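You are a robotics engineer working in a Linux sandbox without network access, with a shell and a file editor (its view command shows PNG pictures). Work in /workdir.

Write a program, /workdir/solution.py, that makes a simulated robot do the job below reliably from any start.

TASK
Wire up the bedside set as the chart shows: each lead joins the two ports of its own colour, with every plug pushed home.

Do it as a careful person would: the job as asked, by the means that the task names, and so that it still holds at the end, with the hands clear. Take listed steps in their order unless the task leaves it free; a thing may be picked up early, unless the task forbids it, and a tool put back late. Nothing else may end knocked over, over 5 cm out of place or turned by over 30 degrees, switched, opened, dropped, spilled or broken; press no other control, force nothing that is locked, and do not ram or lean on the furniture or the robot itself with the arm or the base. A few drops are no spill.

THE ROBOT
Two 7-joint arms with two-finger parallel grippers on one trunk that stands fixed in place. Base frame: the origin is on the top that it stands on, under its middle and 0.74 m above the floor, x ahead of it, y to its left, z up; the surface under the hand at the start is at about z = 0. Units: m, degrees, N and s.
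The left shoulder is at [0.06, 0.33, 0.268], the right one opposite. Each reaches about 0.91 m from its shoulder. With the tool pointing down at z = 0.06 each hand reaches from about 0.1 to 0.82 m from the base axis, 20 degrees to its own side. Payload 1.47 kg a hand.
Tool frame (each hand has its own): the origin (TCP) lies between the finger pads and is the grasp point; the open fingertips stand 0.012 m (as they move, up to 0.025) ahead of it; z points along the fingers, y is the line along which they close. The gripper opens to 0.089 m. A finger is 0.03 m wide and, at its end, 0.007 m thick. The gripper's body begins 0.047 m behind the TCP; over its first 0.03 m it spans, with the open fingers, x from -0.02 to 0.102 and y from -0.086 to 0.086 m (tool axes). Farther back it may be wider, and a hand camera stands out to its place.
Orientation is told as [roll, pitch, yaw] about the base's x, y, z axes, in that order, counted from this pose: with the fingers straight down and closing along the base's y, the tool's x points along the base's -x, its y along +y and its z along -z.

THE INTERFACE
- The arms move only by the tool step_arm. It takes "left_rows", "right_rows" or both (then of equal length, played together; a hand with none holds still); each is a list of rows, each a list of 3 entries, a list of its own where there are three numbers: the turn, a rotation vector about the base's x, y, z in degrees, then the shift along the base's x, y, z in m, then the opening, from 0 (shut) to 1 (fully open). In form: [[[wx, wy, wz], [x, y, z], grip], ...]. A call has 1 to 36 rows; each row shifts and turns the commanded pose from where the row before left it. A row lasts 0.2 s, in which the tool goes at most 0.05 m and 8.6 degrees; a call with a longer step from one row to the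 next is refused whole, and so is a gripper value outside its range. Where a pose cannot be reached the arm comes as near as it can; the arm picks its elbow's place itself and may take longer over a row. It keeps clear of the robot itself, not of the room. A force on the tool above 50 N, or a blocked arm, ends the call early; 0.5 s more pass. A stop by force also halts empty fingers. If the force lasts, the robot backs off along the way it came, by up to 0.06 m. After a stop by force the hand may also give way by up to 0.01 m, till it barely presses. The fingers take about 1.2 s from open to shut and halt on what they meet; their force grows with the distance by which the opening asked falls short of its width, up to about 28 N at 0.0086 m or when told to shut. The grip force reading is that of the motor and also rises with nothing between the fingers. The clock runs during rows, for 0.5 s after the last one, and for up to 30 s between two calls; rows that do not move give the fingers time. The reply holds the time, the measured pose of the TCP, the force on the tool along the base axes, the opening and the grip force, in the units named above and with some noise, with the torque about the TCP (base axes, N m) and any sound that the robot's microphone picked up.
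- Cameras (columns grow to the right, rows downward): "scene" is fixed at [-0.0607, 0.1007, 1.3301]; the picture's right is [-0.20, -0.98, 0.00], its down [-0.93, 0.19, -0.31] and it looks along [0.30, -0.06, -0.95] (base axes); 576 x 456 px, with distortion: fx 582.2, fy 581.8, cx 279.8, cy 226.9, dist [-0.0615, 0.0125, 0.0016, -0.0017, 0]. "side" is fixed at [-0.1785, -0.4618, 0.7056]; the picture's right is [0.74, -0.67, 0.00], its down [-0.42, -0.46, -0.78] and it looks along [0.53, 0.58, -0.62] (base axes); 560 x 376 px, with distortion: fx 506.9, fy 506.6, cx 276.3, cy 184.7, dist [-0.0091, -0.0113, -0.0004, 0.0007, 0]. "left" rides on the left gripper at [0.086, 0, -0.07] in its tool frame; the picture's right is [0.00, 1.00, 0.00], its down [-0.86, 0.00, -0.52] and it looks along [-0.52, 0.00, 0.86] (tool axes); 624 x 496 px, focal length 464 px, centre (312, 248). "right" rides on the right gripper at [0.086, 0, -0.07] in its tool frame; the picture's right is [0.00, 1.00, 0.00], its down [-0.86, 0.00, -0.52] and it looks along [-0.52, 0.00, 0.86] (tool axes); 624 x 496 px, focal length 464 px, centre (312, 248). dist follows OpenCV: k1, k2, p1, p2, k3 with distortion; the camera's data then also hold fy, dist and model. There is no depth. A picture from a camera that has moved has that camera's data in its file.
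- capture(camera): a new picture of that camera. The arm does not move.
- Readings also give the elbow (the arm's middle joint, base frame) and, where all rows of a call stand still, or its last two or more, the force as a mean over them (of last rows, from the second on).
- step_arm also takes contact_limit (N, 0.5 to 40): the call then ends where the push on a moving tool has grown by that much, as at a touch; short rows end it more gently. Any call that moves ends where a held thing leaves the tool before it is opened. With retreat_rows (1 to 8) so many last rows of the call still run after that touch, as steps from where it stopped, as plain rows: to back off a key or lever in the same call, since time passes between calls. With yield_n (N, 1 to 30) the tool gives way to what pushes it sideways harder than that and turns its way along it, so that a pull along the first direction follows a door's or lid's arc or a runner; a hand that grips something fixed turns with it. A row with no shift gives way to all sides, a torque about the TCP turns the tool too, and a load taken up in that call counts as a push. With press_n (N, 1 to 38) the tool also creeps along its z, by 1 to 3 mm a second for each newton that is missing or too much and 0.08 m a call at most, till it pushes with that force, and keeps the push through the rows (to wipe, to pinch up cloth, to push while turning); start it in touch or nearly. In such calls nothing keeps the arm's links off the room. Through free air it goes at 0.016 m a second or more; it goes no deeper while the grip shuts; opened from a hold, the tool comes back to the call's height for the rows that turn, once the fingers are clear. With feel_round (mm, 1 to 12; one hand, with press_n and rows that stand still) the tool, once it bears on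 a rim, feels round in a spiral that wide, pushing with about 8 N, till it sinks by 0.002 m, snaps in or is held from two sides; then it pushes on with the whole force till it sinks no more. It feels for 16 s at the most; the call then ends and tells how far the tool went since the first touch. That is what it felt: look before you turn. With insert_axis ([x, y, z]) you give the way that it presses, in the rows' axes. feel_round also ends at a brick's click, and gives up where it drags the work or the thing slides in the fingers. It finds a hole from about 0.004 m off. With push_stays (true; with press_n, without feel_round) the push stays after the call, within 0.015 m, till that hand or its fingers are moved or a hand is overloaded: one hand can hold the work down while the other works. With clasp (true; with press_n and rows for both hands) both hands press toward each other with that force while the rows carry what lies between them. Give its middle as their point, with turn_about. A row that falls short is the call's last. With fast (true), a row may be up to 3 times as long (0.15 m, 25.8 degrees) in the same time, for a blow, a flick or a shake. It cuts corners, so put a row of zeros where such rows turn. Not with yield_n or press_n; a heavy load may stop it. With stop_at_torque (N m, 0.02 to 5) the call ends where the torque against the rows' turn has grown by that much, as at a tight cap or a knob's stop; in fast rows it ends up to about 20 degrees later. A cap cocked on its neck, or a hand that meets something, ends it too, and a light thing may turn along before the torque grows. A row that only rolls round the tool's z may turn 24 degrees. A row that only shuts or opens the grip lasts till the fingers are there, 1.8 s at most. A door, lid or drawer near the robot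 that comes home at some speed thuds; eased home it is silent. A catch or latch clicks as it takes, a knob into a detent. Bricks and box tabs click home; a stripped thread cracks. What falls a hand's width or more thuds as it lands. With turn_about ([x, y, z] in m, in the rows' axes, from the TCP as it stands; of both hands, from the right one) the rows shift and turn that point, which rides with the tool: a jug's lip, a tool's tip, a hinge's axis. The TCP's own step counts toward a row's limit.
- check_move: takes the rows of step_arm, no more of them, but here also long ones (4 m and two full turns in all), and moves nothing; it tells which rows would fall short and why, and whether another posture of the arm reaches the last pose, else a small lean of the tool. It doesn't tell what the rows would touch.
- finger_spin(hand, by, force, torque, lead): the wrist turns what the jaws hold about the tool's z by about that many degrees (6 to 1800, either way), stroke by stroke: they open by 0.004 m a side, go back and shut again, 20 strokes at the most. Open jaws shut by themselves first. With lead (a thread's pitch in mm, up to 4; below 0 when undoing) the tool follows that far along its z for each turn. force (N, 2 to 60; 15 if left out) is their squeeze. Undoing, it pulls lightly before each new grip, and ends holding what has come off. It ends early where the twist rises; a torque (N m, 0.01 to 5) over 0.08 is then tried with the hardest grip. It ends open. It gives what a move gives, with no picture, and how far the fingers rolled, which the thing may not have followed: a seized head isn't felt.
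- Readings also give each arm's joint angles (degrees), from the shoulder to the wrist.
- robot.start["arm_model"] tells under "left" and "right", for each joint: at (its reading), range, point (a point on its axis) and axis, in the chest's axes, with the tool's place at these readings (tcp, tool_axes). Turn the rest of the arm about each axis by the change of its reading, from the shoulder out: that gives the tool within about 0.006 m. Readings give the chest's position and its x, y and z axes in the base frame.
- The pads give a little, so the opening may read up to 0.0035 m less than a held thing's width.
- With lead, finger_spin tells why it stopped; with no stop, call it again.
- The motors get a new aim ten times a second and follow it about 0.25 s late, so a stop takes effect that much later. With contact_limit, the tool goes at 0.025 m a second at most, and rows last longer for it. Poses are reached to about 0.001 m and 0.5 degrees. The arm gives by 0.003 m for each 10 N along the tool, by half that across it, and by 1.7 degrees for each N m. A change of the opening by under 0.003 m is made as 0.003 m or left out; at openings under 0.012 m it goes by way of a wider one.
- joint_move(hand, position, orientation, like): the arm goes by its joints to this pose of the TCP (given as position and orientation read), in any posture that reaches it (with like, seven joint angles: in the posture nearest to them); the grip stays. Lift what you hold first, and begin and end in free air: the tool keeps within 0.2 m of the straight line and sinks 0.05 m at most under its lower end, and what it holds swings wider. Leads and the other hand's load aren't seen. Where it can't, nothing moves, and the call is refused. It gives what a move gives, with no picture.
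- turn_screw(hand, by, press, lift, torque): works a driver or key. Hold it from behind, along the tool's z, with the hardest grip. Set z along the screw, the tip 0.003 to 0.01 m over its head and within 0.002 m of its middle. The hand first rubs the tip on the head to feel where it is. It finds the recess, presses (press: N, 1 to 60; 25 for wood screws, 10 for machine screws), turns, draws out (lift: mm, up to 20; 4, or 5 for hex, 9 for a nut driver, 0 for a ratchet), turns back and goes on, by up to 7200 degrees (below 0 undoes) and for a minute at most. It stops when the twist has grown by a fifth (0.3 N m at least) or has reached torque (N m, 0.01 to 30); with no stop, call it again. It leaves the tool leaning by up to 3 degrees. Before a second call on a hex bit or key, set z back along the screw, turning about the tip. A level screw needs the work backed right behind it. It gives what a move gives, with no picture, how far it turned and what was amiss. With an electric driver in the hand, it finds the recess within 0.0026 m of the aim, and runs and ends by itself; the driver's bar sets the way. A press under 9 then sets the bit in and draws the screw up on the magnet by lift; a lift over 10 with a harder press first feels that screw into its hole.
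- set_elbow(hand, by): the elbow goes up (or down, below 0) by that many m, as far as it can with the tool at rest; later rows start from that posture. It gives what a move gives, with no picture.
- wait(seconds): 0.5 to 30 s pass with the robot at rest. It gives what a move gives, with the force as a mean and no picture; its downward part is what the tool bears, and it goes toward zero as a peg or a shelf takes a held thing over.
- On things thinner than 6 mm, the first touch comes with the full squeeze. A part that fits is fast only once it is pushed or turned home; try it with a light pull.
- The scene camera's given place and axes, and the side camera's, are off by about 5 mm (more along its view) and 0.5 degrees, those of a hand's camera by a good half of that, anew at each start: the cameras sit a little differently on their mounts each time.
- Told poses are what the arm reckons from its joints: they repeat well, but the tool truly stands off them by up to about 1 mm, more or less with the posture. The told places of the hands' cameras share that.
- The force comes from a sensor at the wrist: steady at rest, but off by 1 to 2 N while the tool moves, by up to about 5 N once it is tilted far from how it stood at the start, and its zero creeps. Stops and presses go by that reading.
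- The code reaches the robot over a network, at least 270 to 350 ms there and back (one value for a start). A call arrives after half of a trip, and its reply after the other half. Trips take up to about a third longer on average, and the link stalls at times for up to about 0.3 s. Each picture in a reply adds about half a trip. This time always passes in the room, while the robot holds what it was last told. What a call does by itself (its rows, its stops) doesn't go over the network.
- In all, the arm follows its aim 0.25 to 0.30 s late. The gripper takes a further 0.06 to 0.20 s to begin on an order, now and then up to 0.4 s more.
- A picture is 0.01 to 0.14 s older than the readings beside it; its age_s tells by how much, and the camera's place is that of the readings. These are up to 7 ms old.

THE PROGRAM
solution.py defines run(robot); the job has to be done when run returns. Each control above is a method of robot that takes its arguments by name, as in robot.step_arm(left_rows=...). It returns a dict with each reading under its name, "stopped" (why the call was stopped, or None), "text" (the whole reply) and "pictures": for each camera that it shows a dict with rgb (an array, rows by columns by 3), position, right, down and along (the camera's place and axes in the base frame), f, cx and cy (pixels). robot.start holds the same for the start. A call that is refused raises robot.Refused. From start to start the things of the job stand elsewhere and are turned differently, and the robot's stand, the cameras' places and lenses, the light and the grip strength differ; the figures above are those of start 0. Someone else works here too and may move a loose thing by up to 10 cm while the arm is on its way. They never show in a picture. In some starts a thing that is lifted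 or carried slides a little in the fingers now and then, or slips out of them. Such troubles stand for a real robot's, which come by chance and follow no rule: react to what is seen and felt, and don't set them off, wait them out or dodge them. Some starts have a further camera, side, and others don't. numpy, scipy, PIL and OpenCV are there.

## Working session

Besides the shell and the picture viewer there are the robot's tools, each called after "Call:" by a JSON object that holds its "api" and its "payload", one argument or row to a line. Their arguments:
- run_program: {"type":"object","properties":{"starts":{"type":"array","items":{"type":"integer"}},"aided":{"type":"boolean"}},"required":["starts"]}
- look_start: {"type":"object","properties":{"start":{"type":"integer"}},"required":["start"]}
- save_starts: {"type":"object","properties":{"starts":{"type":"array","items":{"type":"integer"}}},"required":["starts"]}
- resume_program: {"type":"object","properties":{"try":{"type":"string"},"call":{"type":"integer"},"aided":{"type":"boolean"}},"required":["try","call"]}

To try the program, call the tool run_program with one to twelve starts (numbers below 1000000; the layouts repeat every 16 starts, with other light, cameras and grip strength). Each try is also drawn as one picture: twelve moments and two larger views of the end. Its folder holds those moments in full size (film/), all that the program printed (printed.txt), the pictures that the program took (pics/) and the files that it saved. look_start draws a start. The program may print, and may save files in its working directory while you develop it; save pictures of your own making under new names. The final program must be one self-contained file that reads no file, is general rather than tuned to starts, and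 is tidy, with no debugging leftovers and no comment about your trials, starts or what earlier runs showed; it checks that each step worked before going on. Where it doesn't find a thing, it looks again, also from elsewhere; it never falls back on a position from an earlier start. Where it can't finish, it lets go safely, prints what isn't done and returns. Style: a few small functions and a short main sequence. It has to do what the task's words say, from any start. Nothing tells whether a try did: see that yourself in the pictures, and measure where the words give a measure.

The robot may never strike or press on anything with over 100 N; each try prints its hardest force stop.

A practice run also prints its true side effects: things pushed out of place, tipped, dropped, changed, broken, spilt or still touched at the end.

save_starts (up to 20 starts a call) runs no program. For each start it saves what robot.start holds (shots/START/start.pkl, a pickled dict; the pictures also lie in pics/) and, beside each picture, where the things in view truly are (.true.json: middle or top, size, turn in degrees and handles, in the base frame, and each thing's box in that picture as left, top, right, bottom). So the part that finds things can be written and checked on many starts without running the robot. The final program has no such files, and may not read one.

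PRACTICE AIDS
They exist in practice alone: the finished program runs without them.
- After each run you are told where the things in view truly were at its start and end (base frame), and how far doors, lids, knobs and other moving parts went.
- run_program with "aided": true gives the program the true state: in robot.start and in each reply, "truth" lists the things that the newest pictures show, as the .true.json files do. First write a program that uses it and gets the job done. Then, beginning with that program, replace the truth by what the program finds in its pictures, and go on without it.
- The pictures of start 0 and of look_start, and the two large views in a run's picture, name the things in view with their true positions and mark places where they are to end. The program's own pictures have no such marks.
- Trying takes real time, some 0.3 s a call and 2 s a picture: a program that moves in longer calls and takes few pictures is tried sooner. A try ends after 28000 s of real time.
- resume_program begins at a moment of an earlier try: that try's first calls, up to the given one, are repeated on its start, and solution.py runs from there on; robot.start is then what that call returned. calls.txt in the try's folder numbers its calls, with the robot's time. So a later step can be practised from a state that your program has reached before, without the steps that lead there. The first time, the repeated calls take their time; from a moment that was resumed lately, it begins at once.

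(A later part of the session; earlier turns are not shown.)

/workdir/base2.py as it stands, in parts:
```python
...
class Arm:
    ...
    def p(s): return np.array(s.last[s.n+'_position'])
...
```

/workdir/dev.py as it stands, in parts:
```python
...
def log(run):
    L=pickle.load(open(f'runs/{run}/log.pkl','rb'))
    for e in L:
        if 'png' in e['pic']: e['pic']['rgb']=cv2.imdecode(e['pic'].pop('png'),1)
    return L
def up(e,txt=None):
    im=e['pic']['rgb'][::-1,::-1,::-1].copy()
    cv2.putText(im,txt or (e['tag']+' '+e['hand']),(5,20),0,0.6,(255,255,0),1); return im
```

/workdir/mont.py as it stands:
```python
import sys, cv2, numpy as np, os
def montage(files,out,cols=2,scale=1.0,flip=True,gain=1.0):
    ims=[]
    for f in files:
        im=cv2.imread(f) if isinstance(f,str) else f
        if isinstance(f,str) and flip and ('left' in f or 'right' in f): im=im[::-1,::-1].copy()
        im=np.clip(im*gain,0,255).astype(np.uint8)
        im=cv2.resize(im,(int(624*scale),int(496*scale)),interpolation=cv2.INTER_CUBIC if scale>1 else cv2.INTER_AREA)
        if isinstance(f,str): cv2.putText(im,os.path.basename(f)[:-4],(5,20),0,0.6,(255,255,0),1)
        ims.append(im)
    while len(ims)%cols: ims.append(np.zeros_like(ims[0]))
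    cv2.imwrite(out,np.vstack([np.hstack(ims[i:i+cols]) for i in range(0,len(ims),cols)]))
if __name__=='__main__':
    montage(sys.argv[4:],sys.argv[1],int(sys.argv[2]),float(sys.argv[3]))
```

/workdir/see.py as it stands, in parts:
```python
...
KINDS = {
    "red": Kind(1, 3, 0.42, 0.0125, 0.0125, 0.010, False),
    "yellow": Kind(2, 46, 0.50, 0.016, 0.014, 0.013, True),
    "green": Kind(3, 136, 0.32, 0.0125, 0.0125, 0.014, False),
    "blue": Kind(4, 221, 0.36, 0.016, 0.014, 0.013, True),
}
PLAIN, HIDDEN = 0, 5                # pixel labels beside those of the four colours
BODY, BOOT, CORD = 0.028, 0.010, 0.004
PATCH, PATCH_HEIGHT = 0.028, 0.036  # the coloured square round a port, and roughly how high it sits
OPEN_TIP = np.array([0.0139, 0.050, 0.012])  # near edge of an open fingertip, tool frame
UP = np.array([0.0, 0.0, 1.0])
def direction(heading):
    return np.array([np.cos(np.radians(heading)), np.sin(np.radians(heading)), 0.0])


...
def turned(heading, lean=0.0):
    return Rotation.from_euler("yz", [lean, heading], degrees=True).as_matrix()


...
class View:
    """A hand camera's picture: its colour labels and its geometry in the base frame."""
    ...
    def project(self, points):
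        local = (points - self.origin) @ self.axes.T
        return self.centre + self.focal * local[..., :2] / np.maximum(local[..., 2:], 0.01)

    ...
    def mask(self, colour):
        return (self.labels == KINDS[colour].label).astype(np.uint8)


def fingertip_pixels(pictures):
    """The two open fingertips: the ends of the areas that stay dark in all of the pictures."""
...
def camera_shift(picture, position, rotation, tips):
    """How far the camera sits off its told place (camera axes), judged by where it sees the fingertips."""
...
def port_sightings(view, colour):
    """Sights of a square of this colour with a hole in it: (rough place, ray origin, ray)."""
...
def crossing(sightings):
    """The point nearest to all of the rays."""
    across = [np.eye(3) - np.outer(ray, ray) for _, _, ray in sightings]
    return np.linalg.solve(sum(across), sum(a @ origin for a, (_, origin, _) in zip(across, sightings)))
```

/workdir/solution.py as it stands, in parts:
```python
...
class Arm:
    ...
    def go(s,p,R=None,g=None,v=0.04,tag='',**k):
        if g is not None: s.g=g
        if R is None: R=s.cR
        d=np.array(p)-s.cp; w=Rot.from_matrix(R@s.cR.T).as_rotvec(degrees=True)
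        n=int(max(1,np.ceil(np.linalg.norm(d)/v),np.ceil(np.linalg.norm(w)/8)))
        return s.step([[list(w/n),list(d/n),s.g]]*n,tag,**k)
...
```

```bash
cd /workdir && cat >> see.py <<'E'


def plug_parts(kind):
    """Corner points of a plug's body and boot, about the body's middle, x toward the nose."""
    angles = np.radians(np.arange(0, 360, 30))
    circle = np.column_stack([np.cos(angles), np.sin(angles)])
    section = np.clip(1.3 * circle, -1, 1) if kind.boxy else circle

    def ring(x, shape, width, height):
        return np.column_stack([np.full(len(shape), x), shape * [width / 2, height / 2]])

    body = np.vstack([ring(x, section, kind.width, kind.height) for x in (-BODY / 2, BODY / 2)])
    boot = np.vstack([ring(-BODY / 2, circle, 0.008, 0.008), ring(-BODY / 2 - BOOT, circle, 0.0055, 0.0055)])
    return body, boot


PARTS = {colour: plug_parts(kind) for colour, kind in KINDS.items()}


def evidence(view, colour):
    """Per pixel: 1 for this colour, -1 for plain background, 0 where something else may hide it."""
    image = view.mask(colour).astype(np.float32) - (view.labels == PLAIN)
    image[[0, -1]] = image[:, [0, -1]] = 0
    return cv2.GaussianBlur(image, (0, 0), 0.8)


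def match(view, image, colour, centre, rotation):
    """Mean evidence (-1 to 1) under the outline that a plug in this pose would have."""
    middle = view.project(centre)
    if not (0 < middle[0] < image.shape[1] - 1 and 0 < middle[1] < image.shape[0] - 1):
        return -1.0
    outlines = [view.project(centre + part @ rotation.T) - middle for part in PARTS[colour]]
    half = int(min(np.abs(np.vstack(outlines)).max(), 200)) + 3
    cover = np.zeros((2 * half + 1, 2 * half + 1), np.uint8)
    for outline in outlines:
        corners = np.round((outline + half) * 16).astype(np.int32)
        cv2.fillConvexPoly(cover, cv2.convexHull(corners), 255, cv2.LINE_AA, 4)
    seen = cv2.getRectSubPix(image, cover.shape, tuple(middle))
    return float((seen * cover).sum() / cover.sum())


def fit_lying(view, colour, centre, headings):
    """The best fitting pose on the table near a guess: (centre, heading, match)."""
    image, height = evidence(view, colour), KINDS[colour].height / 2

    def misfit(pose):
        return -match(view, image, colour, np.array([pose[0], pose[1], height]), turned(pose[2]))

    guesses = sorted(([centre[0], centre[1], heading] for heading in headings), key=misfit)[:4]
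    simplex = np.vstack([np.zeros(3), np.diag([0.003, 0.003, 10])])
    best = min((minimize(misfit, guess, method="Nelder-Mead",
                         options={"initial_simplex": guess + simplex, "maxfev": 120, "xatol": 0, "fatol": 0})
                for guess in guesses), key=lambda fit: fit.fun)
    return np.array([best.x[0], best.x[1], height]), (best.x[2] + 180) % 360 - 180, -best.fun


def fit_along(view, colour, centre, rotation):
    """How far ahead of this pose, along its own axis, the plug is seen: (distance, match)."""
    image = evidence(view, colour)
    offsets = np.arange(-0.014, 0.008, 0.00025)
    scores = np.array([match(view, image, colour, centre + offset * rotation[:, 0], rotation) for offset in offsets])
    return offsets[scores > scores.max() - 0.004].mean(), scores.max()


def hide_patches(view, ports):
    for colour, place, heading in ports:
        square = np.array([[0, -1, -1], [0, -1, 1], [0, 1, 1], [0, 1, -1]]) * (PATCH / 2 + 0.003)
        cover = np.zeros_like(view.labels)
        cv2.fillConvexPoly(cover, np.round(view.project(place + square @ turned(heading).T)).astype(np.int32), 1)
        view.labels[cv2.dilate(cover, np.ones((3, 3))) > 0] = HIDDEN
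E
sed -i 's/    return Rotation.from_euler("yz", \[lean, heading\], degrees=True).as_matrix()/    (ch, cl), (sh, sl) = np.cos(np.radians([heading, lean])), np.sin(np.radians([heading, lean]))\n    return np.array([[ch * cl, -sh, ch * sl], [sh * cl, ch, sh * sl], [-sl, 0, cl]])/' see.py
cat > t_fit.py <<'E'
import sys,glob,os,pickle,time
from dev import log
from see import *
np.set_printoptions(precision=2,suppress=True,linewidth=200)
runs=[os.path.basename(r) for r in sorted(glob.glob('runs/009*')+glob.glob('runs/010*'))]
PORTS={'blue':[0.295,-0.01],'yellow':[0.16,0.04],'red':[-0.06,-0.28],'green':[-0.11,-0.225]}
OFF={'blue':-0.0015,'yellow':-0.0015,'red':0,'green':-0.002}
res={}
def add(k,v): res.setdefault(k,[]).append(v)
for r in runs:
    L=log(r); s=int(r.split('start')[1])%16; d=np.array([-0.05,-0.05,0]) if s==7 else np.array([0,0.1,0]) if s in(10,11) else np.zeros(3)
    sh={}; dx={}
    for hand in('left','right'):
        E=[e for e in L if e['hand']==hand and e['tag']=='ports']
        sh[hand]=camera_shift(E[-1]['pic'],E[-1]['p'],E[-1]['R'],fingertip_pixels([e['pic'] for e in E]))
        V=[View(e['pic'],sh[hand]) for e in E]; ee=[]
        for col in PORTS:
            S=[s for v in V for s in port_sightings(v,col)]
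            for y in PORTS[col]:
                P=np.array([0.428,y,0.036])+d; g=[s for s in S if np.linalg.norm(s[0]-P)<0.02]
                if len(g)>=2: ee.append(crossing(g)-P)
        dx[hand]=np.mean(ee,0)
    first=set(); ref={}
    for e in L:
        if e['tag']=='ports': continue
        v=View(e['pic'],sh[e['hand']]); ports=[(c,np.array([0.428,y,0.036])+d+dx[e['hand']],0) for c in PORTS for y in PORTS[c]]
        if e['tag'] not in('gripped','front'): hide_patches(v,ports)
        for t in e['truth']:
            if 'plug' not in t['name']: continue
            col=t['name'][:-5]; h=(t['yaw']+180)%180-90; c=np.array(t['centre'])+OFF[col]*direction(h)
            u=v.project(c)
            if not(30<u[0]<594 and 30<u[1]<400): continue
            if c[2]<0.012 and ((e['tag']=='over' and e['hand'] not in first) or (e['tag'] in('hover','low') and col==e['col'] and np.linalg.norm(c[:2]-e['p'][:2])<0.03)):
                t0=time.time(); cc,hh,sc=fit_lying(v,col,c+[0.002,-0.002,0],range(0,360,30) if e['tag']=='over' else [h+5])
                err=turned(h).T@(cc-c)*1000
                add((e['tag'],KINDS[col].boxy),[err[0],err[1],(hh-h+180)%360-180,sc,time.time()-t0])
                if sc<0.5 or abs(err[0])>4: print(r,e['tag'],col,c,err,hh-h,sc)
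            if c[2]>0.03 and e['tag'] in('after','over'):
                P=min((p for k,p,_ in ports if k==col),key=lambda p:abs(p[1]-c[1]))
                if e['tag']=='after' and np.linalg.norm(P[1]-e['p'][1])>0.02: continue
                o,sc=fit_along(v,col,P-[0.014,0,0],np.eye(3)); true=c[0]+0.014-0.428-d[0]
                if true<-0.0012: print('  OUT',r,e['tag'],e['hand'],col,round(true*1000,1),round(o*1000,2),round(sc,2),ref.get((e['hand'],col,P[1])))
                else:
                    add((e['tag']+' seated',col),[o*1000,sc])
                    if e['tag']=='over':
                        k=(e['hand'],col,P[1])
                        if k in ref: add(('diff',col),[(o-ref[k])*1000])
                        else: ref[k]=o
        if e['tag']=='over': first.add(e['hand'])
        if e['tag'] in('gripped','front') and e['w']>0.01:
            col=e['col']; Rp=e['R']@np.diag([-1.,1,-1])@turned(0,8); c=e['p']+Rp@np.array([0.010,0,KINDS[col].height/2-0.027])
            o,sc=fit_along(v,col,c,Rp)
            if e['tag']=='gripped': g=o; add(('gripped',col),[o*1000,sc])
            else: add(('front-gripped',col),[(o-g)*1000,sc])
for k in sorted(res,key=str):
    a=np.array(res[k]); print(k,len(a),'mean',a.mean(0),'sd',a.std(0),'min',a.min(0),'max',a.max(0))
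E
python3 t_fit.py
```

```text
009_start19 over yellow [0.28 0.07 0.01] [-4.28 -1.52  0.  ] 2.0961215905402923 0.7079326657168268
010_start20 over blue [0.38 0.   0.01] [-4.75  0.45  0.  ] 1.7140611476792742 0.781448320372678
010_start20 over yellow [0.37 0.03 0.01] [-4.49  1.26  0.  ] 2.230690614777103 0.7515486400826279
010_start20 over green [ 0.33 -0.13  0.01] [-4.7  -0.14  0.25] 0.06458393854245514 0.628276659679766
  OUT 010_start20 over right red -2.0 0.88 0.55 0.0021250000000000145
  OUT 010_start22 after right red -5.0 -1.5 0.47 None
  OUT 010_start22 over right red -5.0 7.5 0.44 None
  OUT 010_start22 over right red -5.0 7.63 0.41 None
  OUT 010_start22 over right red -5.0 7.5 0.43 None
  OUT 010_start22 over right red -5.0 7.63 0.43 None
  OUT 010_start22 over right red -5.0 7.63 0.42 None
  OUT 010_start22 over right red -5.0 7.5 0.44 None
010_start27 over red [0.37 0.11 0.01] [-4.11 -2.19  0.25] 0.1420669112796702 0.6955861687612933
('after seated', 'blue') 28 mean [1.11 0.44] sd [0.54 0.02] min [0.25 0.38] max [2.75 0.48]
('after seated', 'green') 28 mean [1.53 0.41] sd [0.46 0.06] min [0.5  0.18] max [2.63 0.48]
('after seated', 'red') 24 mean [1.63 0.43] sd [0.5  0.02] min [0.63 0.37] max [2.63 0.46]
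('after seated', 'yellow') 30 mean [1.24 0.44] sd [0.44 0.02] min [0.5  0.38] max [2.38 0.48]
('diff', 'blue') 108 mean [-0.09] sd [0.38] min [-1.5] max [1.]
('diff', 'green') 80 mean [-0.1] sd [1.26] min [-4.6] max [3.28]
('diff', 'red') 150 mean [-0.09] sd [0.75] min [-2.83] max [4.63]
('diff', 'yellow') 153 mean [0.01] sd [0.37] min [-0.88] max [1.13]
('front-gripped', 'blue') 28 mean [3.1  0.93] sd [1.58 0.04] min [0.63 0.87] max [5.5  0.98]
('front-gripped', 'green') 30 mean [6.94 0.77] sd [1.23 0.09] min [5.38 0.41] max [9.5  0.86]
('front-gripped', 'red') 25 mean [3.71 0.93] sd [1.07 0.04] min [1.5  0.86] max [6.75 0.98]
('front-gripped', 'yellow') 30 mean [2.96 0.96] sd [1.52 0.03] min [0.63 0.88] max [5.25 1.  ]
('gripped', 'blue') 28 mean [-2.14  0.89] sd [0.91 0.04] min [-3.37  0.75] max [0.75 0.93]
('gripped', 'green') 30 mean [-3.3  0.6] sd [2.04 0.18] min [-9.5   0.28] max [-0.37  0.85]
('gripped', 'red') 25 mean [-2.48  0.86] sd [1.25 0.07] min [-5.5   0.64] max [-0.12  0.95]
('gripped', 'yellow') 30 mean [-1.46  0.93] sd [1.04 0.02] min [-3.37  0.87] max [0.63 0.97]
('hover', False) 64 mean [-1.3   0.11  0.23  0.79  0.01] sd [0.86 0.61 0.68 0.04 0.  ] min [-2.93 -1.09 -2.04  0.51  0.01] max [0.43 1.66 2.01 0.87 0.02]
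('hover', True) 64 mean [-0.49 -0.22 -0.01  0.88  0.01] sd [0.8  0.73 0.49 0.01 0.  ] min [-2.3  -1.58 -1.    0.84  0.01] max [1.36 1.55 1.13 0.94 0.02]
('low', False) 55 mean [-1.51  0.13  0.18  0.8   0.01] sd [0.93 0.68 0.75 0.05 0.  ] min [-3.09 -1.15 -2.05  0.52  0.01] max [1.58 1.48 2.07 0.87 0.03]
('low', True) 62 mean [-0.26 -0.17 -0.06  0.89  0.01] sd [0.71 0.63 0.63 0.02 0.  ] min [-1.62 -1.59 -1.42  0.85  0.01] max [1.3  1.22 1.4  0.95 0.03]
('over seated', 'blue') 152 mean [2.02 0.55] sd [1.09 0.04] min [-0.37  0.43] max [5.5  0.64]
('over seated', 'green') 108 mean [2.8  0.49] sd [2.17 0.04] min [0.38 0.28] max [7.63 0.58]
('over seated', 'red') 187 mean [1.86 0.52] sd [1.09 0.04] min [-0.62  0.41] max [7.38 0.59]
('over seated', 'yellow') 198 mean [1.87 0.55] sd [1.08 0.03] min [0.   0.46] max [4.88 0.61]
('over', False) 77 mean [-1.32 -0.14  0.28  0.67  0.04] sd [1.41 1.26 0.91 0.04 0.01] min [-4.7  -2.97 -2.53  0.58  0.03] max [2.58 3.5  2.21 0.77 0.08]
('over', True) 94 mean [-0.7  -0.56  0.19  0.75  0.04] sd [1.52 1.33 1.12 0.03 0.  ] min [-4.75 -3.78 -1.73  0.65  0.03] max [2.21 2.86 2.92 0.83 0.07]
```

```bash
cd /workdir && python3 - <<'E'
s=open('see.py').read()
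s=s.replace("[0.0139, 0.050, 0.012]","[0.0129, 0.050, 0.012]")
s=s.replace('''    image = evidence(view, colour)
    offsets =''','''    image = evidence(view, colour)
    ahead = centre + np.array([[0, -1, 0], [0, 1, 0], [2, 1, 0], [2, -1, 0]]) * 0.03 @ rotation.T
    cv2.fillConvexPoly(image, np.round(view.project(ahead)).astype(np.int32), 0)
    offsets =''')
open('see.py','w').write(s)
s=open('t_fit.py').read()
s=s.replace("in('gripped','front')","in('gripped','front','carried')").replace("add(('front-gripped',col)","add((e['tag']+'-gripped',col)")
s=s.replace("if sc<0.5 or abs(err[0])>4:","if sc<0.5:")
open('t_fit.py','w').write(s)
E
python3 t_fit.py | cut -c1-150
```

```text
  OUT 010_start20 over right red -2.0 0.75 0.38 0.0021250000000000145
  OUT 010_start22 after right red -5.0 -1.87 0.48 None
  OUT 010_start22 over right red -5.0 -0.25 0.31 None
  OUT 010_start22 over right red -5.0 1.0 0.29 None
  OUT 010_start22 over right red -5.0 -0.12 0.32 None
  OUT 010_start22 over right red -5.0 0.25 0.29 None
  OUT 010_start22 over right red -5.0 0.5 0.28 None
  OUT 010_start22 over right red -5.0 -0.12 0.32 None
('after seated', 'blue') 28 mean [0.91 0.45] sd [0.53 0.02] min [-0.12  0.4 ] max [2.5  0.48]
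('after seated', 'green') 28 mean [1.29 0.42] sd [0.46 0.06] min [0.25 0.18] max [2.5  0.46]
('after seated', 'red') 24 mean [1.35 0.44] sd [0.54 0.02] min [0.38 0.39] max [2.5  0.47]
('after seated', 'yellow') 30 mean [1.03 0.45] sd [0.45 0.02] min [0.13 0.4 ] max [2.13 0.48]
('carried-gripped', 'blue') 28 mean [1.8  0.49] sd [0.72 0.02] min [0.63 0.43] max [3.5  0.53]
('carried-gripped', 'green') 30 mean [3.33 0.41] sd [2.45 0.04] min [-0.5  0.3] max [13.    0.49]
('carried-gripped', 'red') 25 mean [2.91 0.49] sd [1.32 0.04] min [0.38 0.39] max [5.5  0.53]
('carried-gripped', 'yellow') 30 mean [1.81 0.49] sd [0.76 0.02] min [0.25 0.42] max [3.25 0.53]
('diff', 'blue') 108 mean [-0.06] sd [0.31] min [-0.75] max [0.75]
('diff', 'green') 80 mean [-0.01] sd [0.44] min [-0.88] max [1.]
('diff', 'red') 150 mean [-0.16] sd [0.43] min [-2.] max [1.5]
('diff', 'yellow') 153 mean [-0.01] sd [0.32] min [-0.88] max [0.75]
('front-gripped', 'blue') 28 mean [1.51 0.5 ] sd [0.7  0.02] min [0.25 0.44] max [2.5  0.54]
('front-gripped', 'green') 30 mean [2.85 0.43] sd [2.54 0.04] min [-0.38  0.31] max [13.25  0.51]
('front-gripped', 'red') 25 mean [2.23 0.5 ] sd [1.29 0.04] min [-0.25  0.42] max [4.88 0.56]
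('front-gripped', 'yellow') 30 mean [1.4 0.5] sd [0.75 0.02] min [0.   0.45] max [3.5  0.53]
('gripped', 'blue') 28 mean [-0.91  0.51] sd [0.76 0.02] min [-1.87  0.44] max [2.13 0.54]
('gripped', 'green') 30 mean [-2.49  0.41] sd [2.34 0.1 ] min [-11.5    0.18] max [0.25 0.55]
('gripped', 'red') 25 mean [-2.    0.53] sd [1.34 0.03] min [-4.12  0.45] max [1.   0.59]
('gripped', 'yellow') 30 mean [-0.42  0.52] sd [0.92 0.02] min [-2.    0.47] max [1.5  0.56]
('hover', False) 64 mean [-0.25  0.09  0.23  0.79  0.01] sd [0.85 0.61 0.66 0.04 0.  ] min [-1.81 -1.09 -1.8   0.52  0.01] max [1.53 1.73 1.82 0.87 0.
('hover', True) 64 mean [ 0.64 -0.22 -0.08  0.88  0.01] sd [0.79 0.76 0.54 0.01 0.  ] min [-1.23 -1.55 -0.96  0.84  0.01] max [2.37 1.74 1.09 0.94 0.0
('low', False) 55 mean [-0.32  0.14  0.21  0.81  0.01] sd [0.92 0.69 0.75 0.05 0.  ] min [-1.92 -1.15 -1.84  0.53  0.01] max [2.31 1.67 1.96 0.87 0.02
('low', True) 62 mean [ 0.86 -0.15 -0.    0.89  0.01] sd [0.74 0.64 0.59 0.02 0.  ] min [-0.47 -1.59 -1.44  0.85  0.01] max [2.28 1.21 1.37 0.96 0.03]
('over seated', 'blue') 152 mean [1.52 0.38] sd [0.97 0.03] min [-0.87  0.31] max [3.5  0.45]
('over seated', 'green') 108 mean [1.62 0.35] sd [0.77 0.03] min [0.25 0.17] max [5.  0.4]
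('over seated', 'red') 187 mean [1.36 0.37] sd [0.94 0.03] min [-1.12  0.28] max [3.88 0.43]
('over seated', 'yellow') 198 mean [1.46 0.39] sd [1.05 0.03] min [-0.25  0.3 ] max [4.5  0.44]
('over', False) 77 mean [-0.52 -0.17  0.21  0.67  0.04] sd [1.37 1.25 0.88 0.04 0.  ] min [-3.82 -2.94 -2.    0.58  0.04] max [3.41 3.94 2.29 0.77 0.0
('over', True) 94 mean [ 0.17 -0.49  0.13  0.75  0.04] sd [1.54 1.31 1.17 0.03 0.  ] min [-3.91 -3.54 -1.84  0.65  0.04] max [2.95 3.11 3.21 0.82 0.04
```

```bash
cd /workdir && cat >> dev.py <<'E'
PAL=np.array([[150,150,150],[0,0,255],[0,255,255],[0,200,0],[255,60,0],[30,30,30]],np.uint8)
def labimg(v): return PAL[v.labels][::-1,::-1].copy()
E
python3 - <<'E'
from dev import *
from see import *
from mont import montage
L=log('010_start29')
sel=[e for e in L if e.get('col')=='green' and e['tag'] in('gripped','front','hover')][:3]+[[e for e in L if e['tag']=='over' and e['hand']=='right'][-1]]
montage([up(e) for e in sel]+[labimg(View(e['pic'])) for e in sel],'v/a1.png',4,0.8)
E
```

```text
(no output)
```

View /workdir/v/a1.png

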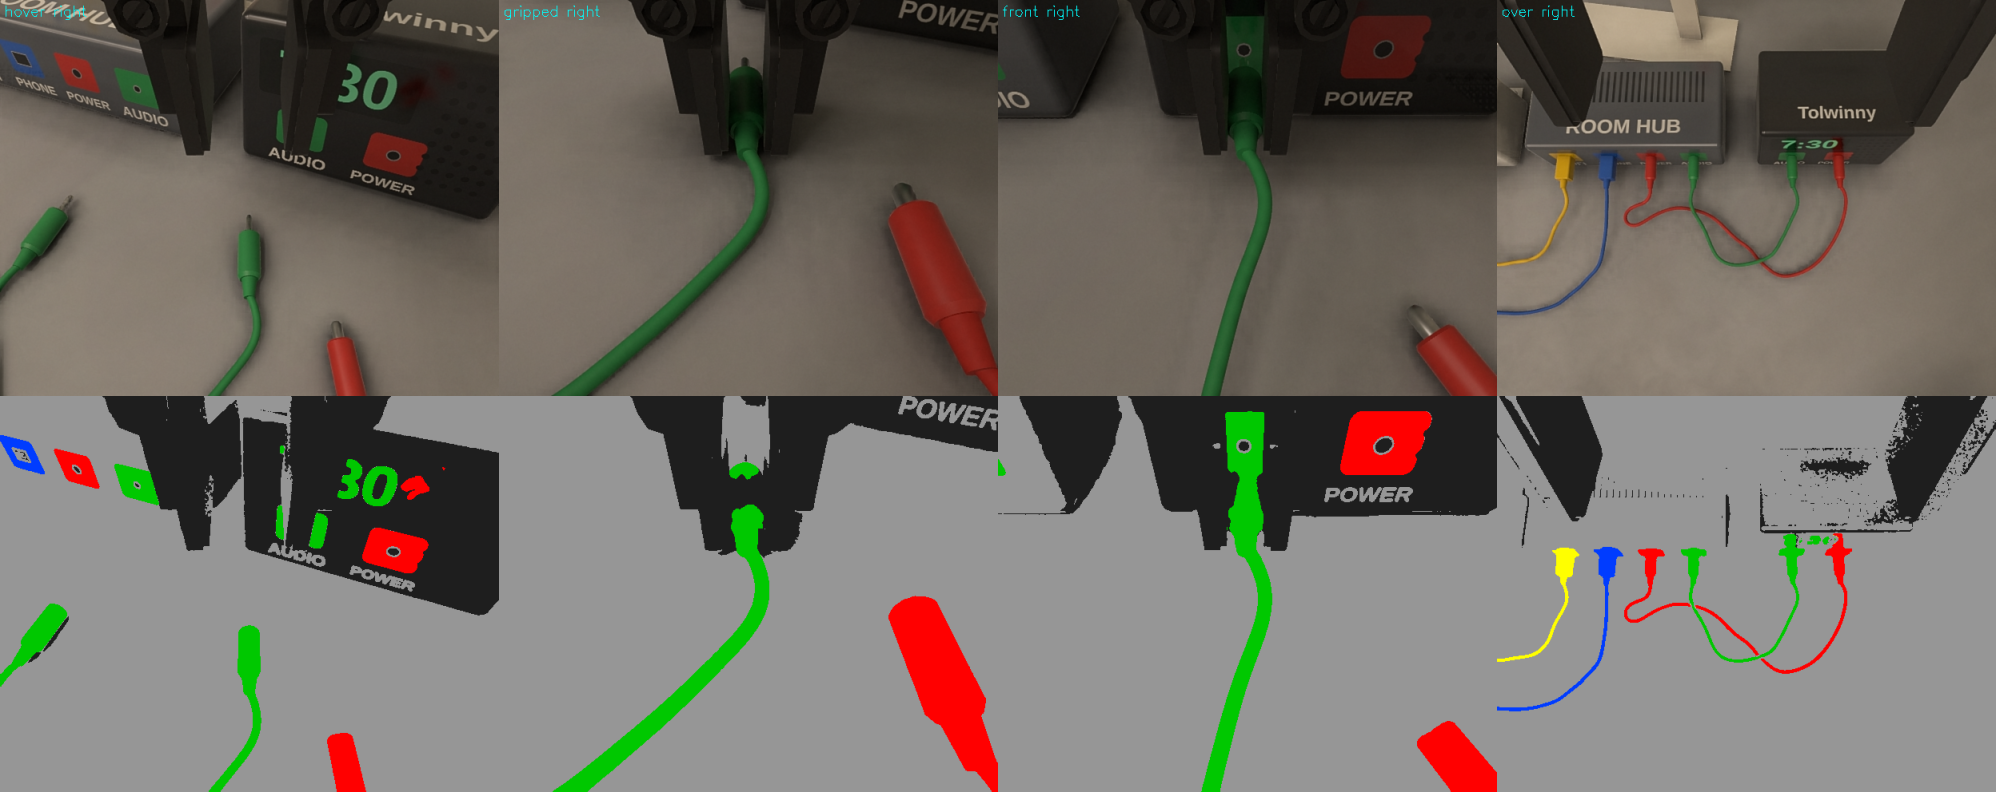

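```bash
cd /workdir && cat > core.py <<'E'
"""Wires up the bedside set: both plugs of every lead go home in the ports of its colour.

The hand cameras find the ports once and the loose plugs anew before every pick. A plug that
can't be taken where it lies is first moved to a free spot. Lengths in m, angles in degrees.
"""
from collections import Counter, namedtuple
from dataclasses import dataclass, field
from itertools import product

import cv2
import numpy as np
from scipy.optimize import least_squares, minimize
from scipy.spatial import cKDTree
from scipy.spatial.transform import Rotation

# The leads and ports.
Kind = namedtuple("Kind", "label hue saturation width height nose boxy")
KINDS = {
    "red": Kind(1, 3, 0.42, 0.0125, 0.0125, 0.010, False),
    "yellow": Kind(2, 46, 0.50, 0.016, 0.014, 0.013, True),
    "green": Kind(3, 136, 0.32, 0.0125, 0.0125, 0.014, False),
    "blue": Kind(4, 221, 0.36, 0.016, 0.014, 0.013, True),
}
PLAIN, HIDDEN = 0, 5                # pixel labels beside those of the four colours
BODY, BOOT, CORD = 0.028, 0.010, 0.004
PATCH, PATCH_HEIGHT = 0.028, 0.036  # the coloured square round a port, and roughly how high it sits
DEVICE_HEIGHT = 0.11

# The gripper.
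DOWN = np.diag([-1.0, 1.0, -1.0])   # tool axes with the fingers straight down
FULL_OPENING = 0.089
TIP, HALF_FINGER = 0.0247, 0.0135   # a nearly shut fingertip: how far ahead of the TCP, half its width
OPEN_TIP = np.array([0.0129, 0.050, 0.012])  # near edge of a wide open fingertip, tool frame
GRIP_BACK = 0.007                   # the pads hold a plug this far behind the middle of its body
PUSH_LEAN = -8                      # leaning back keeps the gripper's body off the devices
HOVER = 0.13
UP = np.array([0.0, 0.0, 1.0])
MAX_ROUNDS = 45


# ---------------------------------------------------------------- geometry

def turned(heading, lean=0.0):
    (ch, cl), (sh, sl) = np.cos(np.radians([heading, lean])), np.sin(np.radians([heading, lean]))
    return np.array([[ch * cl, -sh, ch * sl], [sh * cl, ch, sh * sl], [-sl, 0, cl]])


def direction(heading):
    return turned(heading)[:, 0]


def heading_of(vector):
    return np.degrees(np.arctan2(vector[1], vector[0]))


def wrapped(angle):
    return (angle + 180) % 360 - 180


def level(point, height):
    return np.array([point[0], point[1], height])


def apart(a, b):
    """Distance as seen from above."""
    return np.linalg.norm((a - b)[..., :2], axis=-1)


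@dataclass(eq=False)
class Port:
    colour: str
    place: np.ndarray               # middle of the hole
    heading: float                  # the way in
    state: str = "empty"            # "empty", "loose" or "home"
    seen_at: float = 0.0            # how far ahead of its seat the plug was seen once it was home
    setbacks: Counter = field(default_factory=Counter)

    @property
    def inward(self):
        return direction(self.heading)

    @property
    def seat(self):
        return self.place - self.inward * BODY / 2

    def gap(self, points):
        """How far points are in front of the devices."""
        return (self.place - points) @ self.inward


@dataclass(eq=False)
class Plug:
    colour: str
    centre: np.ndarray              # middle of its body
    heading: float                  # the way its nose points
    match: float
    cord: list                      # points along the cord, from the plug on
    port: Port = None


# ---------------------------------------------------------------- pictures

def colour_labels(rgb):
    """Labels each pixel by lead colour, with the table top as the grey reference."""
    smooth = cv2.GaussianBlur(rgb.astype(np.float32), (0, 0), 0.7)
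    table = np.median(smooth[: len(rgb) // 2: 4, ::4].reshape(-1, 3), axis=0)
    hue, saturation, value = cv2.split(cv2.cvtColor(smooth / np.maximum(table, 1), cv2.COLOR_RGB2HSV))
    labels = np.where(value < 0.33, HIDDEN, PLAIN).astype(np.uint8)
    for kind in KINDS.values():
        strong = (saturation > kind.saturation) & (saturation * value > 0.14)
        labels[strong & (np.abs(wrapped(hue - kind.hue)) < 20)] = kind.label
    return labels


class View:
    """A hand camera's picture: its colour labels and its geometry in the base frame."""

    def __init__(self, picture, shift=(0, 0, 0)):
        self.axes = np.array([picture["right"], picture["down"], picture["along"]])
        self.origin = np.array(picture["position"]) + shift @ self.axes
        self.focal, self.centre = picture["f"], np.array([picture["cx"], picture["cy"]])
        self.labels = colour_labels(picture["rgb"])

    def scale(self, points):
        """Pixels per metre at the points."""
        return self.focal / np.maximum((points - self.origin) @ self.axes[2], 0.01)

    def project(self, points):
        return self.centre + (points - self.origin) @ self.axes[:2].T * self.scale(points)[..., None]

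    def ray(self, pixels):
        return (pixels - self.centre) / self.focal @ self.axes[:2] + self.axes[2]

    def at_height(self, pixels, height):
        ray = self.ray(pixels)
        return self.origin + ray * ((height - self.origin[2]) / np.minimum(ray[..., 2], -0.05))[..., None]

    def mask(self, colour):
        return (self.labels == KINDS[colour].label).astype(np.uint8)

    def paint(self, image, corners, value):
        cv2.fillConvexPoly(image, np.round(self.project(corners)).astype(np.int32), value)

    def hide_patch(self, port):
        square = np.array([[0, -1, -1], [0, -1, 1], [0, 1, 1], [0, 1, -1]]) * (PATCH / 2 + 0.004)
        self.paint(self.labels, port.place + square @ turned(port.heading).T, HIDDEN)

    def evidence(self, colour):
        """Per pixel: 1 for this colour, -1 for plain background, 0 where something may hide it."""
        image = self.mask(colour).astype(np.float32) - (self.labels == PLAIN)
        image[[0, -1]] = image[:, [0, -1]] = 0
        return cv2.GaussianBlur(image, (0, 0), 0.8)


def pixels_of(mask):
    return np.argwhere(mask)[:, ::-1]


def fingertip_pixels(pictures):
    """The open fingertips: the ends of the two areas that stay dark in all of the pictures."""
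    brightest = np.max([picture["rgb"].max(axis=2) for picture in pictures], axis=0)
    grey = cv2.GaussianBlur(brightest.astype(np.float32), (0, 0), 0.8)
    dark = grey < 0.7 * np.percentile(grey, 4) + 0.3 * np.median(grey)
    _, areas, stats, _ = cv2.connectedComponentsWithStats(dark.astype(np.uint8))
    tips = []
    for area in np.argsort(-stats[1:, cv2.CC_STAT_AREA])[:2] + 1:
        rows, columns = np.nonzero(areas == area)
        end = np.argmax(np.bincount(rows) >= 12)
        tips.append((columns[(rows >= end) & (rows < end + 4)].mean(), end))
    return np.array(sorted(tips))


def port_sightings(view, colour):
    """Squares of this colour with a hole in them, each as (rough place, ray origin, ray)."""
    contours, tree = cv2.findContours(view.mask(colour), cv2.RETR_CCOMP, cv2.CHAIN_APPROX_NONE)
    least, most = (0.1, 0.5) if KINDS[colour].boxy else (0.015, 0.18)
    for number, contour in enumerate(contours):
        outer, hole = tree[0, number, 3], cv2.moments(contour)
        if outer >= 0 and hole["m00"] >= 6:
            pixel = np.array([hole["m10"], hole["m01"]]) / hole["m00"]
            place, ray = view.at_height(pixel, PATCH_HEIGHT), view.ray(pixel)
            patch = cv2.contourArea(contours[outer])
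            if 0.35 < patch / (PATCH * view.scale(place)) ** 2 < 1.4 and least < hole["m00"] / patch < most:
                yield place, view.origin, ray / np.linalg.norm(ray)


def port_places(views, colour):
    """Where the rays of two or more sightings cross; the two best seen of such places."""
    sightings, places = [s for view in views for s in port_sightings(view, colour)], []
    groups = [[s for s in sightings if apart(s[0], seed[0]) < 0.018] for seed in sightings]
    for group in sorted((group for group in groups if len(group) > 1), key=len, reverse=True):
        across = [np.eye(3) - np.outer(ray, ray) for _, _, ray in group]
        place = np.linalg.lstsq(sum(across), sum(a @ s[1] for a, s in zip(across, group)), rcond=None)[0]
        if abs(place[2] - PATCH_HEIGHT) < 0.015 and all(apart(place, other) > PATCH for other in places):
            places.append(place)
    return places[:2]


def plug_parts(kind):
    """Corner points of a plug's body and boot, about the body's middle, with x toward the nose."""
    angles = np.radians(np.arange(0, 360, 30))
    circle = np.column_stack([np.cos(angles), np.sin(angles)])
    section = np.clip(1.3 * circle, -1, 1) if kind.boxy else circle

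    def ring(x, shape, width, height):
        return np.column_stack([np.full(len(shape), x), shape * [width / 2, height / 2]])

    body = [ring(x, section, kind.width, kind.height) for x in (-BODY / 2, BODY / 2)]
    boot = [ring(-BODY / 2, circle, 0.008, 0.008), ring(-BODY / 2 - BOOT, circle, 0.0055, 0.0055)]
    return np.array([np.vstack(body), np.vstack(boot)])


PARTS = {colour: plug_parts(kind) for colour, kind in KINDS.items()}


def outline_match(view, evidence, colour, centre, heading):
    """Mean evidence (-1 to 1) under the outline that a plug in this pose would have."""
    middle = view.project(centre)
    if np.any(middle < 0) or np.any(middle > np.array(evidence.shape[::-1]) - 1):
        return -1.0
    outlines = view.project(centre + PARTS[colour] @ turned(heading).T) - middle
    half = int(min(np.abs(outlines).max(), 200)) + 3
    cover = np.zeros((2 * half + 1, 2 * half + 1), np.uint8)
    for outline in np.round((outlines + half) * 16).astype(np.int32):
        cv2.fillConvexPoly(cover, cv2.convexHull(outline), 255, cv2.LINE_AA, 4)
    return float((cv2.getRectSubPix(evidence, cover.shape, tuple(middle)) * cover).sum() / cover.sum())


def trace_cord(view, colour, centre, heading):
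    """Follows the cord from a lying plug's boot on, also under cords that cross it."""
    points = view.at_height(pixels_of(view.mask(colour)), CORD / 2)
    tree, way = cKDTree(points), -direction(heading)
    cord = [level(centre + way * (BODY / 2 + BOOT), CORD / 2)]
    while len(cord) < 28:
        ahead = tree.query_ball_point([cord[-1] + way * leap for leap in (0.006, 0.012, 0.018)], 0.0048)
        near = next((near for near in ahead if len(near) >= 5), None)
        if near is None:
            break
        cord.append(points[near].mean(axis=0))
        way = direction(heading_of(cord[-1] - cord[-2]))
    return cord


def fit_plug(view, colour, guess, headings):
    """The plug lying on the table that best explains the picture near a guess."""
    evidence, height = view.evidence(colour), KINDS[colour].height / 2

    def misfit(pose):
        return -outline_match(view, evidence, colour, level(pose, height), pose[2])

    simplex = np.vstack([np.zeros(3), np.diag([0.003, 0.003, 10])])
    poses = sorted((level(guess, heading) for heading in headings), key=misfit)[:4]
    fits = [minimize(misfit, pose, method="Nelder-Mead",
                     options={"initial_simplex": pose + simplex, "maxfev": 120}) for pose in poses]
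    best = min(fits, key=lambda fit: fit.fun)
    centre, heading = level(best.x, height), wrapped(best.x[2])
    return Plug(colour, centre, heading, -best.fun, trace_cord(view, colour, centre, heading))


def seen_ahead(view, colour, centre, heading):
    """How far ahead of this pose a plug's rear half is seen, or None if no plug is there."""
    evidence = view.evidence(colour)
    front = np.array([[0, -1, 0], [0, 1, 0], [2, 1, 0], [2, -1, 0]]) * 0.03
    view.paint(evidence, centre + front @ turned(heading).T, 0)
    offsets = np.arange(-0.014, 0.008, 0.00025)
    matches = np.array([outline_match(view, evidence, colour, centre + offset * direction(heading), heading)
                        for offset in offsets])
    offset = offsets[matches > matches.max() - 0.004].mean()
    return offset if matches.max() > 0.12 and offset > -0.012 else None


def lying_plugs(views, ports):
    """The loose plugs of the lead for this pair of ports, each paired with an empty port."""
    colour, empty = ports[0].colour, [port for port in ports if port.state == "empty"]
    found, plugs = [], []
    for view in views if empty else []:
        thick = cv2.GaussianBlur(view.mask(colour).astype(np.float32), (0, 0), 0.004 * view.focal / view.origin[2])
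        for pixel in pixels_of((thick > 0.48) & (thick == cv2.dilate(thick, np.ones((11, 11))))):
            plug = fit_plug(view, colour, view.at_height(pixel, KINDS[colour].height / 2), range(0, 360, 30))
            seated = [view.at_height(view.project(port.seat), plug.centre[2]) for port in ports if port not in empty]
            if (plug.match > 0.25 and len(plug.cord) > 2 and ports[0].gap(plug.centre) > -0.12
                    and all(apart(plug.centre, place) > 0.012 for place in seated)):
                found.append(plug)
    for plug in sorted(found, key=lambda plug: -plug.match):
        if len(plugs) < len(empty) and all(apart(plug.centre, other.centre) > 0.02 for other in plugs):
            plugs.append(plug)
    if len(plugs) == 1:
        empty = [min(empty, key=lambda port: apart(port.place, plugs[0].centre))]
    for plug, port in zip(sorted(plugs, key=lambda p: p.centre[1]), sorted(empty, key=lambda p: p.place[1])):
        plug.port = port
    return plugs


def clutter(views, ports, plug):
    """Points on all leads but for this plug and its own stretch of cord; plugged cords hang high."""
    own = [(plug.centre + x * direction(plug.heading), KINDS[plug.colour].width / 2 + 0.0065)
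           for x in (-0.011, 0, 0.011)] + [(point, 0.0065) for point in plug.cord]
    points = []
    for view, colour in product(views, KINDS):
        mask = view.mask(colour)
        for centre, radius in own if colour == plug.colour else []:
            cv2.circle(mask, tuple(int(round(v)) for v in view.project(centre)), int(radius * view.scale(centre)) + 1, 0, -1)
        pixels = pixels_of(cv2.morphologyEx(mask, cv2.MORPH_OPEN, np.ones((2, 2))))[::2]
        height = np.full(len(pixels), CORD)
        for port in ports:
            if port.colour == colour and port.state != "empty":
                away = apart(view.at_height(pixels, port.place[2]), port.place)
                height = np.maximum(height, np.interp(away, [0.06, 0.17], [port.place[2], CORD]))
        points.append(view.at_height(pixels, height))
    return np.vstack(points)


# ---------------------------------------------------------------- the arms

class Hand:
    """One arm with its gripper and camera; keeps track of the commanded pose (aim)."""

    def __init__(self, robot, name):
        self.robot, self.name, self.side = robot, name, 1 if name == "left" else -1
        self.shoulder = np.add(robot.start["chest position"], robot.start["arm_model"][name]["point"][0])
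        self.elbow_room = 0.05      # how far the elbow may stand out beyond the shoulder
        self.opening, self.parked, self.other = FULL_OPENING, False, None
        self.camera_shift = np.zeros(3)
        self.read(robot.start)
        self.aim, self.aim_axes = self.position, self.axes
        self.first_sight = View(robot.start["pictures"][name]), self.position, self.axes

    def read(self, reply):
        self.reply = reply
        self.position = np.array(reply[f"{self.name}_position"])
        self.axes = Rotation.from_euler("xyz", reply[f"{self.name}_orientation"], degrees=True).as_matrix() @ DOWN
        self.width = reply[f"{self.name}_grip_width"]

    def expect(self, reply, position, axes):
        """Takes in the reply to a move toward this pose; tells whether the tool got there."""
        self.read(reply)
        arrived = (not reply["stopped"] and np.linalg.norm(self.position - position) < 0.004
                   and Rotation.from_matrix(self.axes @ axes.T).magnitude() < np.radians(3))
        self.aim, self.aim_axes = (position, axes) if arrived else (self.position, self.axes)
        return arrived

    def row(self, turn, shift):
        return [list(map(float, turn)), list(map(float, shift)), float(self.opening / FULL_OPENING)]

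    def turn_to(self, axes):
        return Rotation.from_matrix(axes @ self.aim_axes.T).as_rotvec(degrees=True)

    def step(self, turn, shift, count, **options):
        reply = self.robot.step_arm(**{f"{self.name}_rows": [self.row(turn / count, shift / count)] * count}, **options)
        return self.expect(reply, self.aim + shift, Rotation.from_rotvec(turn, degrees=True).as_matrix() @ self.aim_axes)

    def move(self, position, axes=None, pace=0.025, **options):
        """Goes straight to a pose, in stages so that the elbow can be kept in; tells whether it arrived."""
        turn, shift = np.zeros(3) if axes is None else self.turn_to(axes), position - self.aim
        stages = int(np.linalg.norm(shift) / 0.07) + 1
        count = int(max(np.linalg.norm(shift) / pace, np.linalg.norm(turn) / 8) / stages) + 1
        for _ in range(stages):
            if self.side * (self.reply[f"{self.name}_elbow"][1] - self.shoulder[1]) > self.elbow_room - 0.02:
                self.expect(self.robot.set_elbow(hand=self.name, by=0.2), self.aim, self.aim_axes)
            if not self.step(turn / stages, shift / stages, count, **options):
                return False
        return True

    def grip(self, opening):
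        self.opening = opening
        self.step(np.zeros(3), np.zeros(3), 1)

    def bearing(self, position):
        """How far the arm has to swing inward to face a point."""
        return -self.side * heading_of(position - self.shoulder)

    def last_joint(self, position, heading):
        return -180 + self.bearing(position) + self.side * heading

    def reaches(self, position, heading, lean):
        wrist = position + turned(heading, lean) @ UP * 0.22
        least = -168 - min(self.elbow_room / 0.006, 30)
        return 0.175 < apart(wrist, self.shoulder) < 0.70 and self.last_joint(wrist, heading) > least

    def can_lower_to(self, position, axes):
        above = level(position, self.aim[2])
        rows = [self.row(self.turn_to(axes), above - self.aim), self.row(np.zeros(3), position - above)]
        return "every row is in reach" in self.robot.check_move(**{f"{self.name}_rows": rows})["text"]

    def travel(self, position, heading, lean):
        """Goes through free air to a pose, with the elbow upright; tells whether it arrived."""
        upright = [self.bearing(position), -20, 0, 110, 0, 80, np.clip(self.last_joint(position, heading), -172, 172)]
        self.parked = False
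        try:
            reply = self.robot.joint_move(hand=self.name, position=list(map(float, position)),
                                          orientation=[0.0, float(lean), float(heading)], like=list(map(float, upright)))
        except self.robot.Refused:
            return False
        return self.expect(reply, position, turned(heading, lean) @ DOWN)

    def park(self):
        if not self.parked:
            self.parked = self.travel(np.array([0.40, self.side * 0.29, 0.58]), self.side * 30, 0)

    def withdraw(self, opening):
        """Lets go and rises clear of the table and the devices."""
        self.grip(opening)
        self.move(self.aim + 0.04 * UP + 0.003 * self.aim_axes[:, 0], pace=0.015)
        self.move(level(self.aim + 0.01 * self.aim_axes[:, 0], 0.15))
        self.grip(FULL_OPENING)

    def picture(self):
        return self.robot.capture(camera=self.name)["pictures"][self.name]

    def look(self, ports=()):
        view = View(self.picture(), self.camera_shift)
        for port in ports:
            view.hide_patch(port)
        return view

    def calibrate(self, pictures):
        """Finds how far the camera sits off its told place from where it sees the open fingertips."""
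        (view, position, axes), tips = self.first_sight, fingertip_pixels(pictures)
        points = position + OPEN_TIP * [[1, -1, 1], [1, 1, 1]] @ axes.T
        if len(tips) == 2:
            fit = least_squares(lambda shift: (view.project(points - shift @ view.axes) - tips).ravel(), np.zeros(3))
            if np.abs(fit.fun).max() < 6 and np.linalg.norm(fit.x) < 0.018:
                self.camera_shift = fit.x


# ---------------------------------------------------------------- choosing what to take, and how

@dataclass(eq=False)
class Grasp:
    hand: Hand
    style: str                      # "insert", or to move it first: "carry" (by the plug), "drag" (by the cord)
    point: np.ndarray               # on the lead, between the pads
    along: float                    # heading of the lead there
    skew: float                     # the fingers' heading against it
    lean: float
    width: float
    cost: float = 0.0

    @property
    def heading(self):
        return wrapped(self.along + self.skew)

    @property
    def opening(self):
        return max(self.width + 0.009, 0.015) + 2 * HALF_FINGER * abs(np.sin(np.radians(self.skew)))

    def pose(self, point, heading):
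        """TCP and tool axes that have the held point here; on the table, the fingertips just clear it."""
        axes = turned(heading, self.lean) @ DOWN
        rise = -TIP * axes[2, 2] + HALF_FINGER * abs(axes[2, 0]) + 0.0007 - self.point[2]
        return point + axes[:, 2] * rise / axes[2, 2], axes


def clear_of_devices(grasp, port, position, axes):
    side = grasp.opening / 2
    corners = np.array([[-HALF_FINGER, side + 0.008, TIP], [-0.016, side + 0.03, -0.02],
                        [-0.02, 0.06, -0.05], [0.11, 0.06, -0.05], [-0.04, 0.02, -0.08]])
    corners = position + np.vstack([corners, corners * [1, -1, 1]]) @ axes.T
    return port.gap(corners[corners[:, 2] < DEVICE_HEIGHT]).min() > 0.004


def crowding(grasp, points):
    """A cost for other things where the fingers go, or lying on the plug that is to be lifted."""
    along, across, _ = ((points - grasp.point) @ turned(grasp.heading)).T
    room = np.maximum(np.abs(along) - HALF_FINGER - 0.002, np.abs(across) - grasp.opening / 2 - 0.006 - 0.25 * points[:, 2])
    if grasp.style != "drag":
        room = np.minimum(room, np.maximum(np.abs(along - 0.015) - 0.022, np.abs(across) - grasp.width / 2))
    least = np.sort(np.append(room, [1, 1, 1]))[2] * 1000
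    return np.clip(2 - least, 0, 4) + 0.3 * max(-least, 0)


def holds(plug):
    """Where a plug's lead may be held: (style, point, heading there, width, lean, cost)."""
    width, way, cord = KINDS[plug.colour].width, direction(plug.heading), plug.cord
    yield "insert", plug.centre - GRIP_BACK * way, plug.heading, width, PUSH_LEAN, 0.0
    for back, lean in product((GRIP_BACK, 0.016), (PUSH_LEAN, 0, 20)):
        yield "carry", plug.centre - back * way, plug.heading, width, lean, 1.3 + 20 * back + 0.02 * abs(lean)
    for n in range(2, len(cord) - 2):
        yield "drag", cord[n], heading_of(cord[n - 2] - cord[n + 2]), CORD, 0, 2.0 + 0.08 * n


def grasps(hands, plug, points):
    """All ways for these hands to take a plug's lead, the most promising first."""
    port, options = plug.port, []
    points = points[apart(points, plug.centre) < 0.23]
    for (style, point, along, width, lean, cost), hand, skew in product(holds(plug), hands, (0, -8, 8, -16, 16, -24, 24)):
        grasp = Grasp(hand, style, point, along, skew, lean, width)
        position, axes = grasp.pose(point, grasp.heading)
        usable = hand.reaches(position, grasp.heading, lean) and clear_of_devices(grasp, port, position, axes)
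        if usable and (style != "insert" or hand.reaches(port.seat, port.heading, lean)):
            stretch = 0.004 * hand.bearing(position) + 0.15 * max(hand.bearing(position) - 58, 0)
            grasp.cost = cost + 0.03 * abs(skew) + stretch + crowding(grasp, points) + port.setbacks[hand.name, style]
            options.append(grasp)
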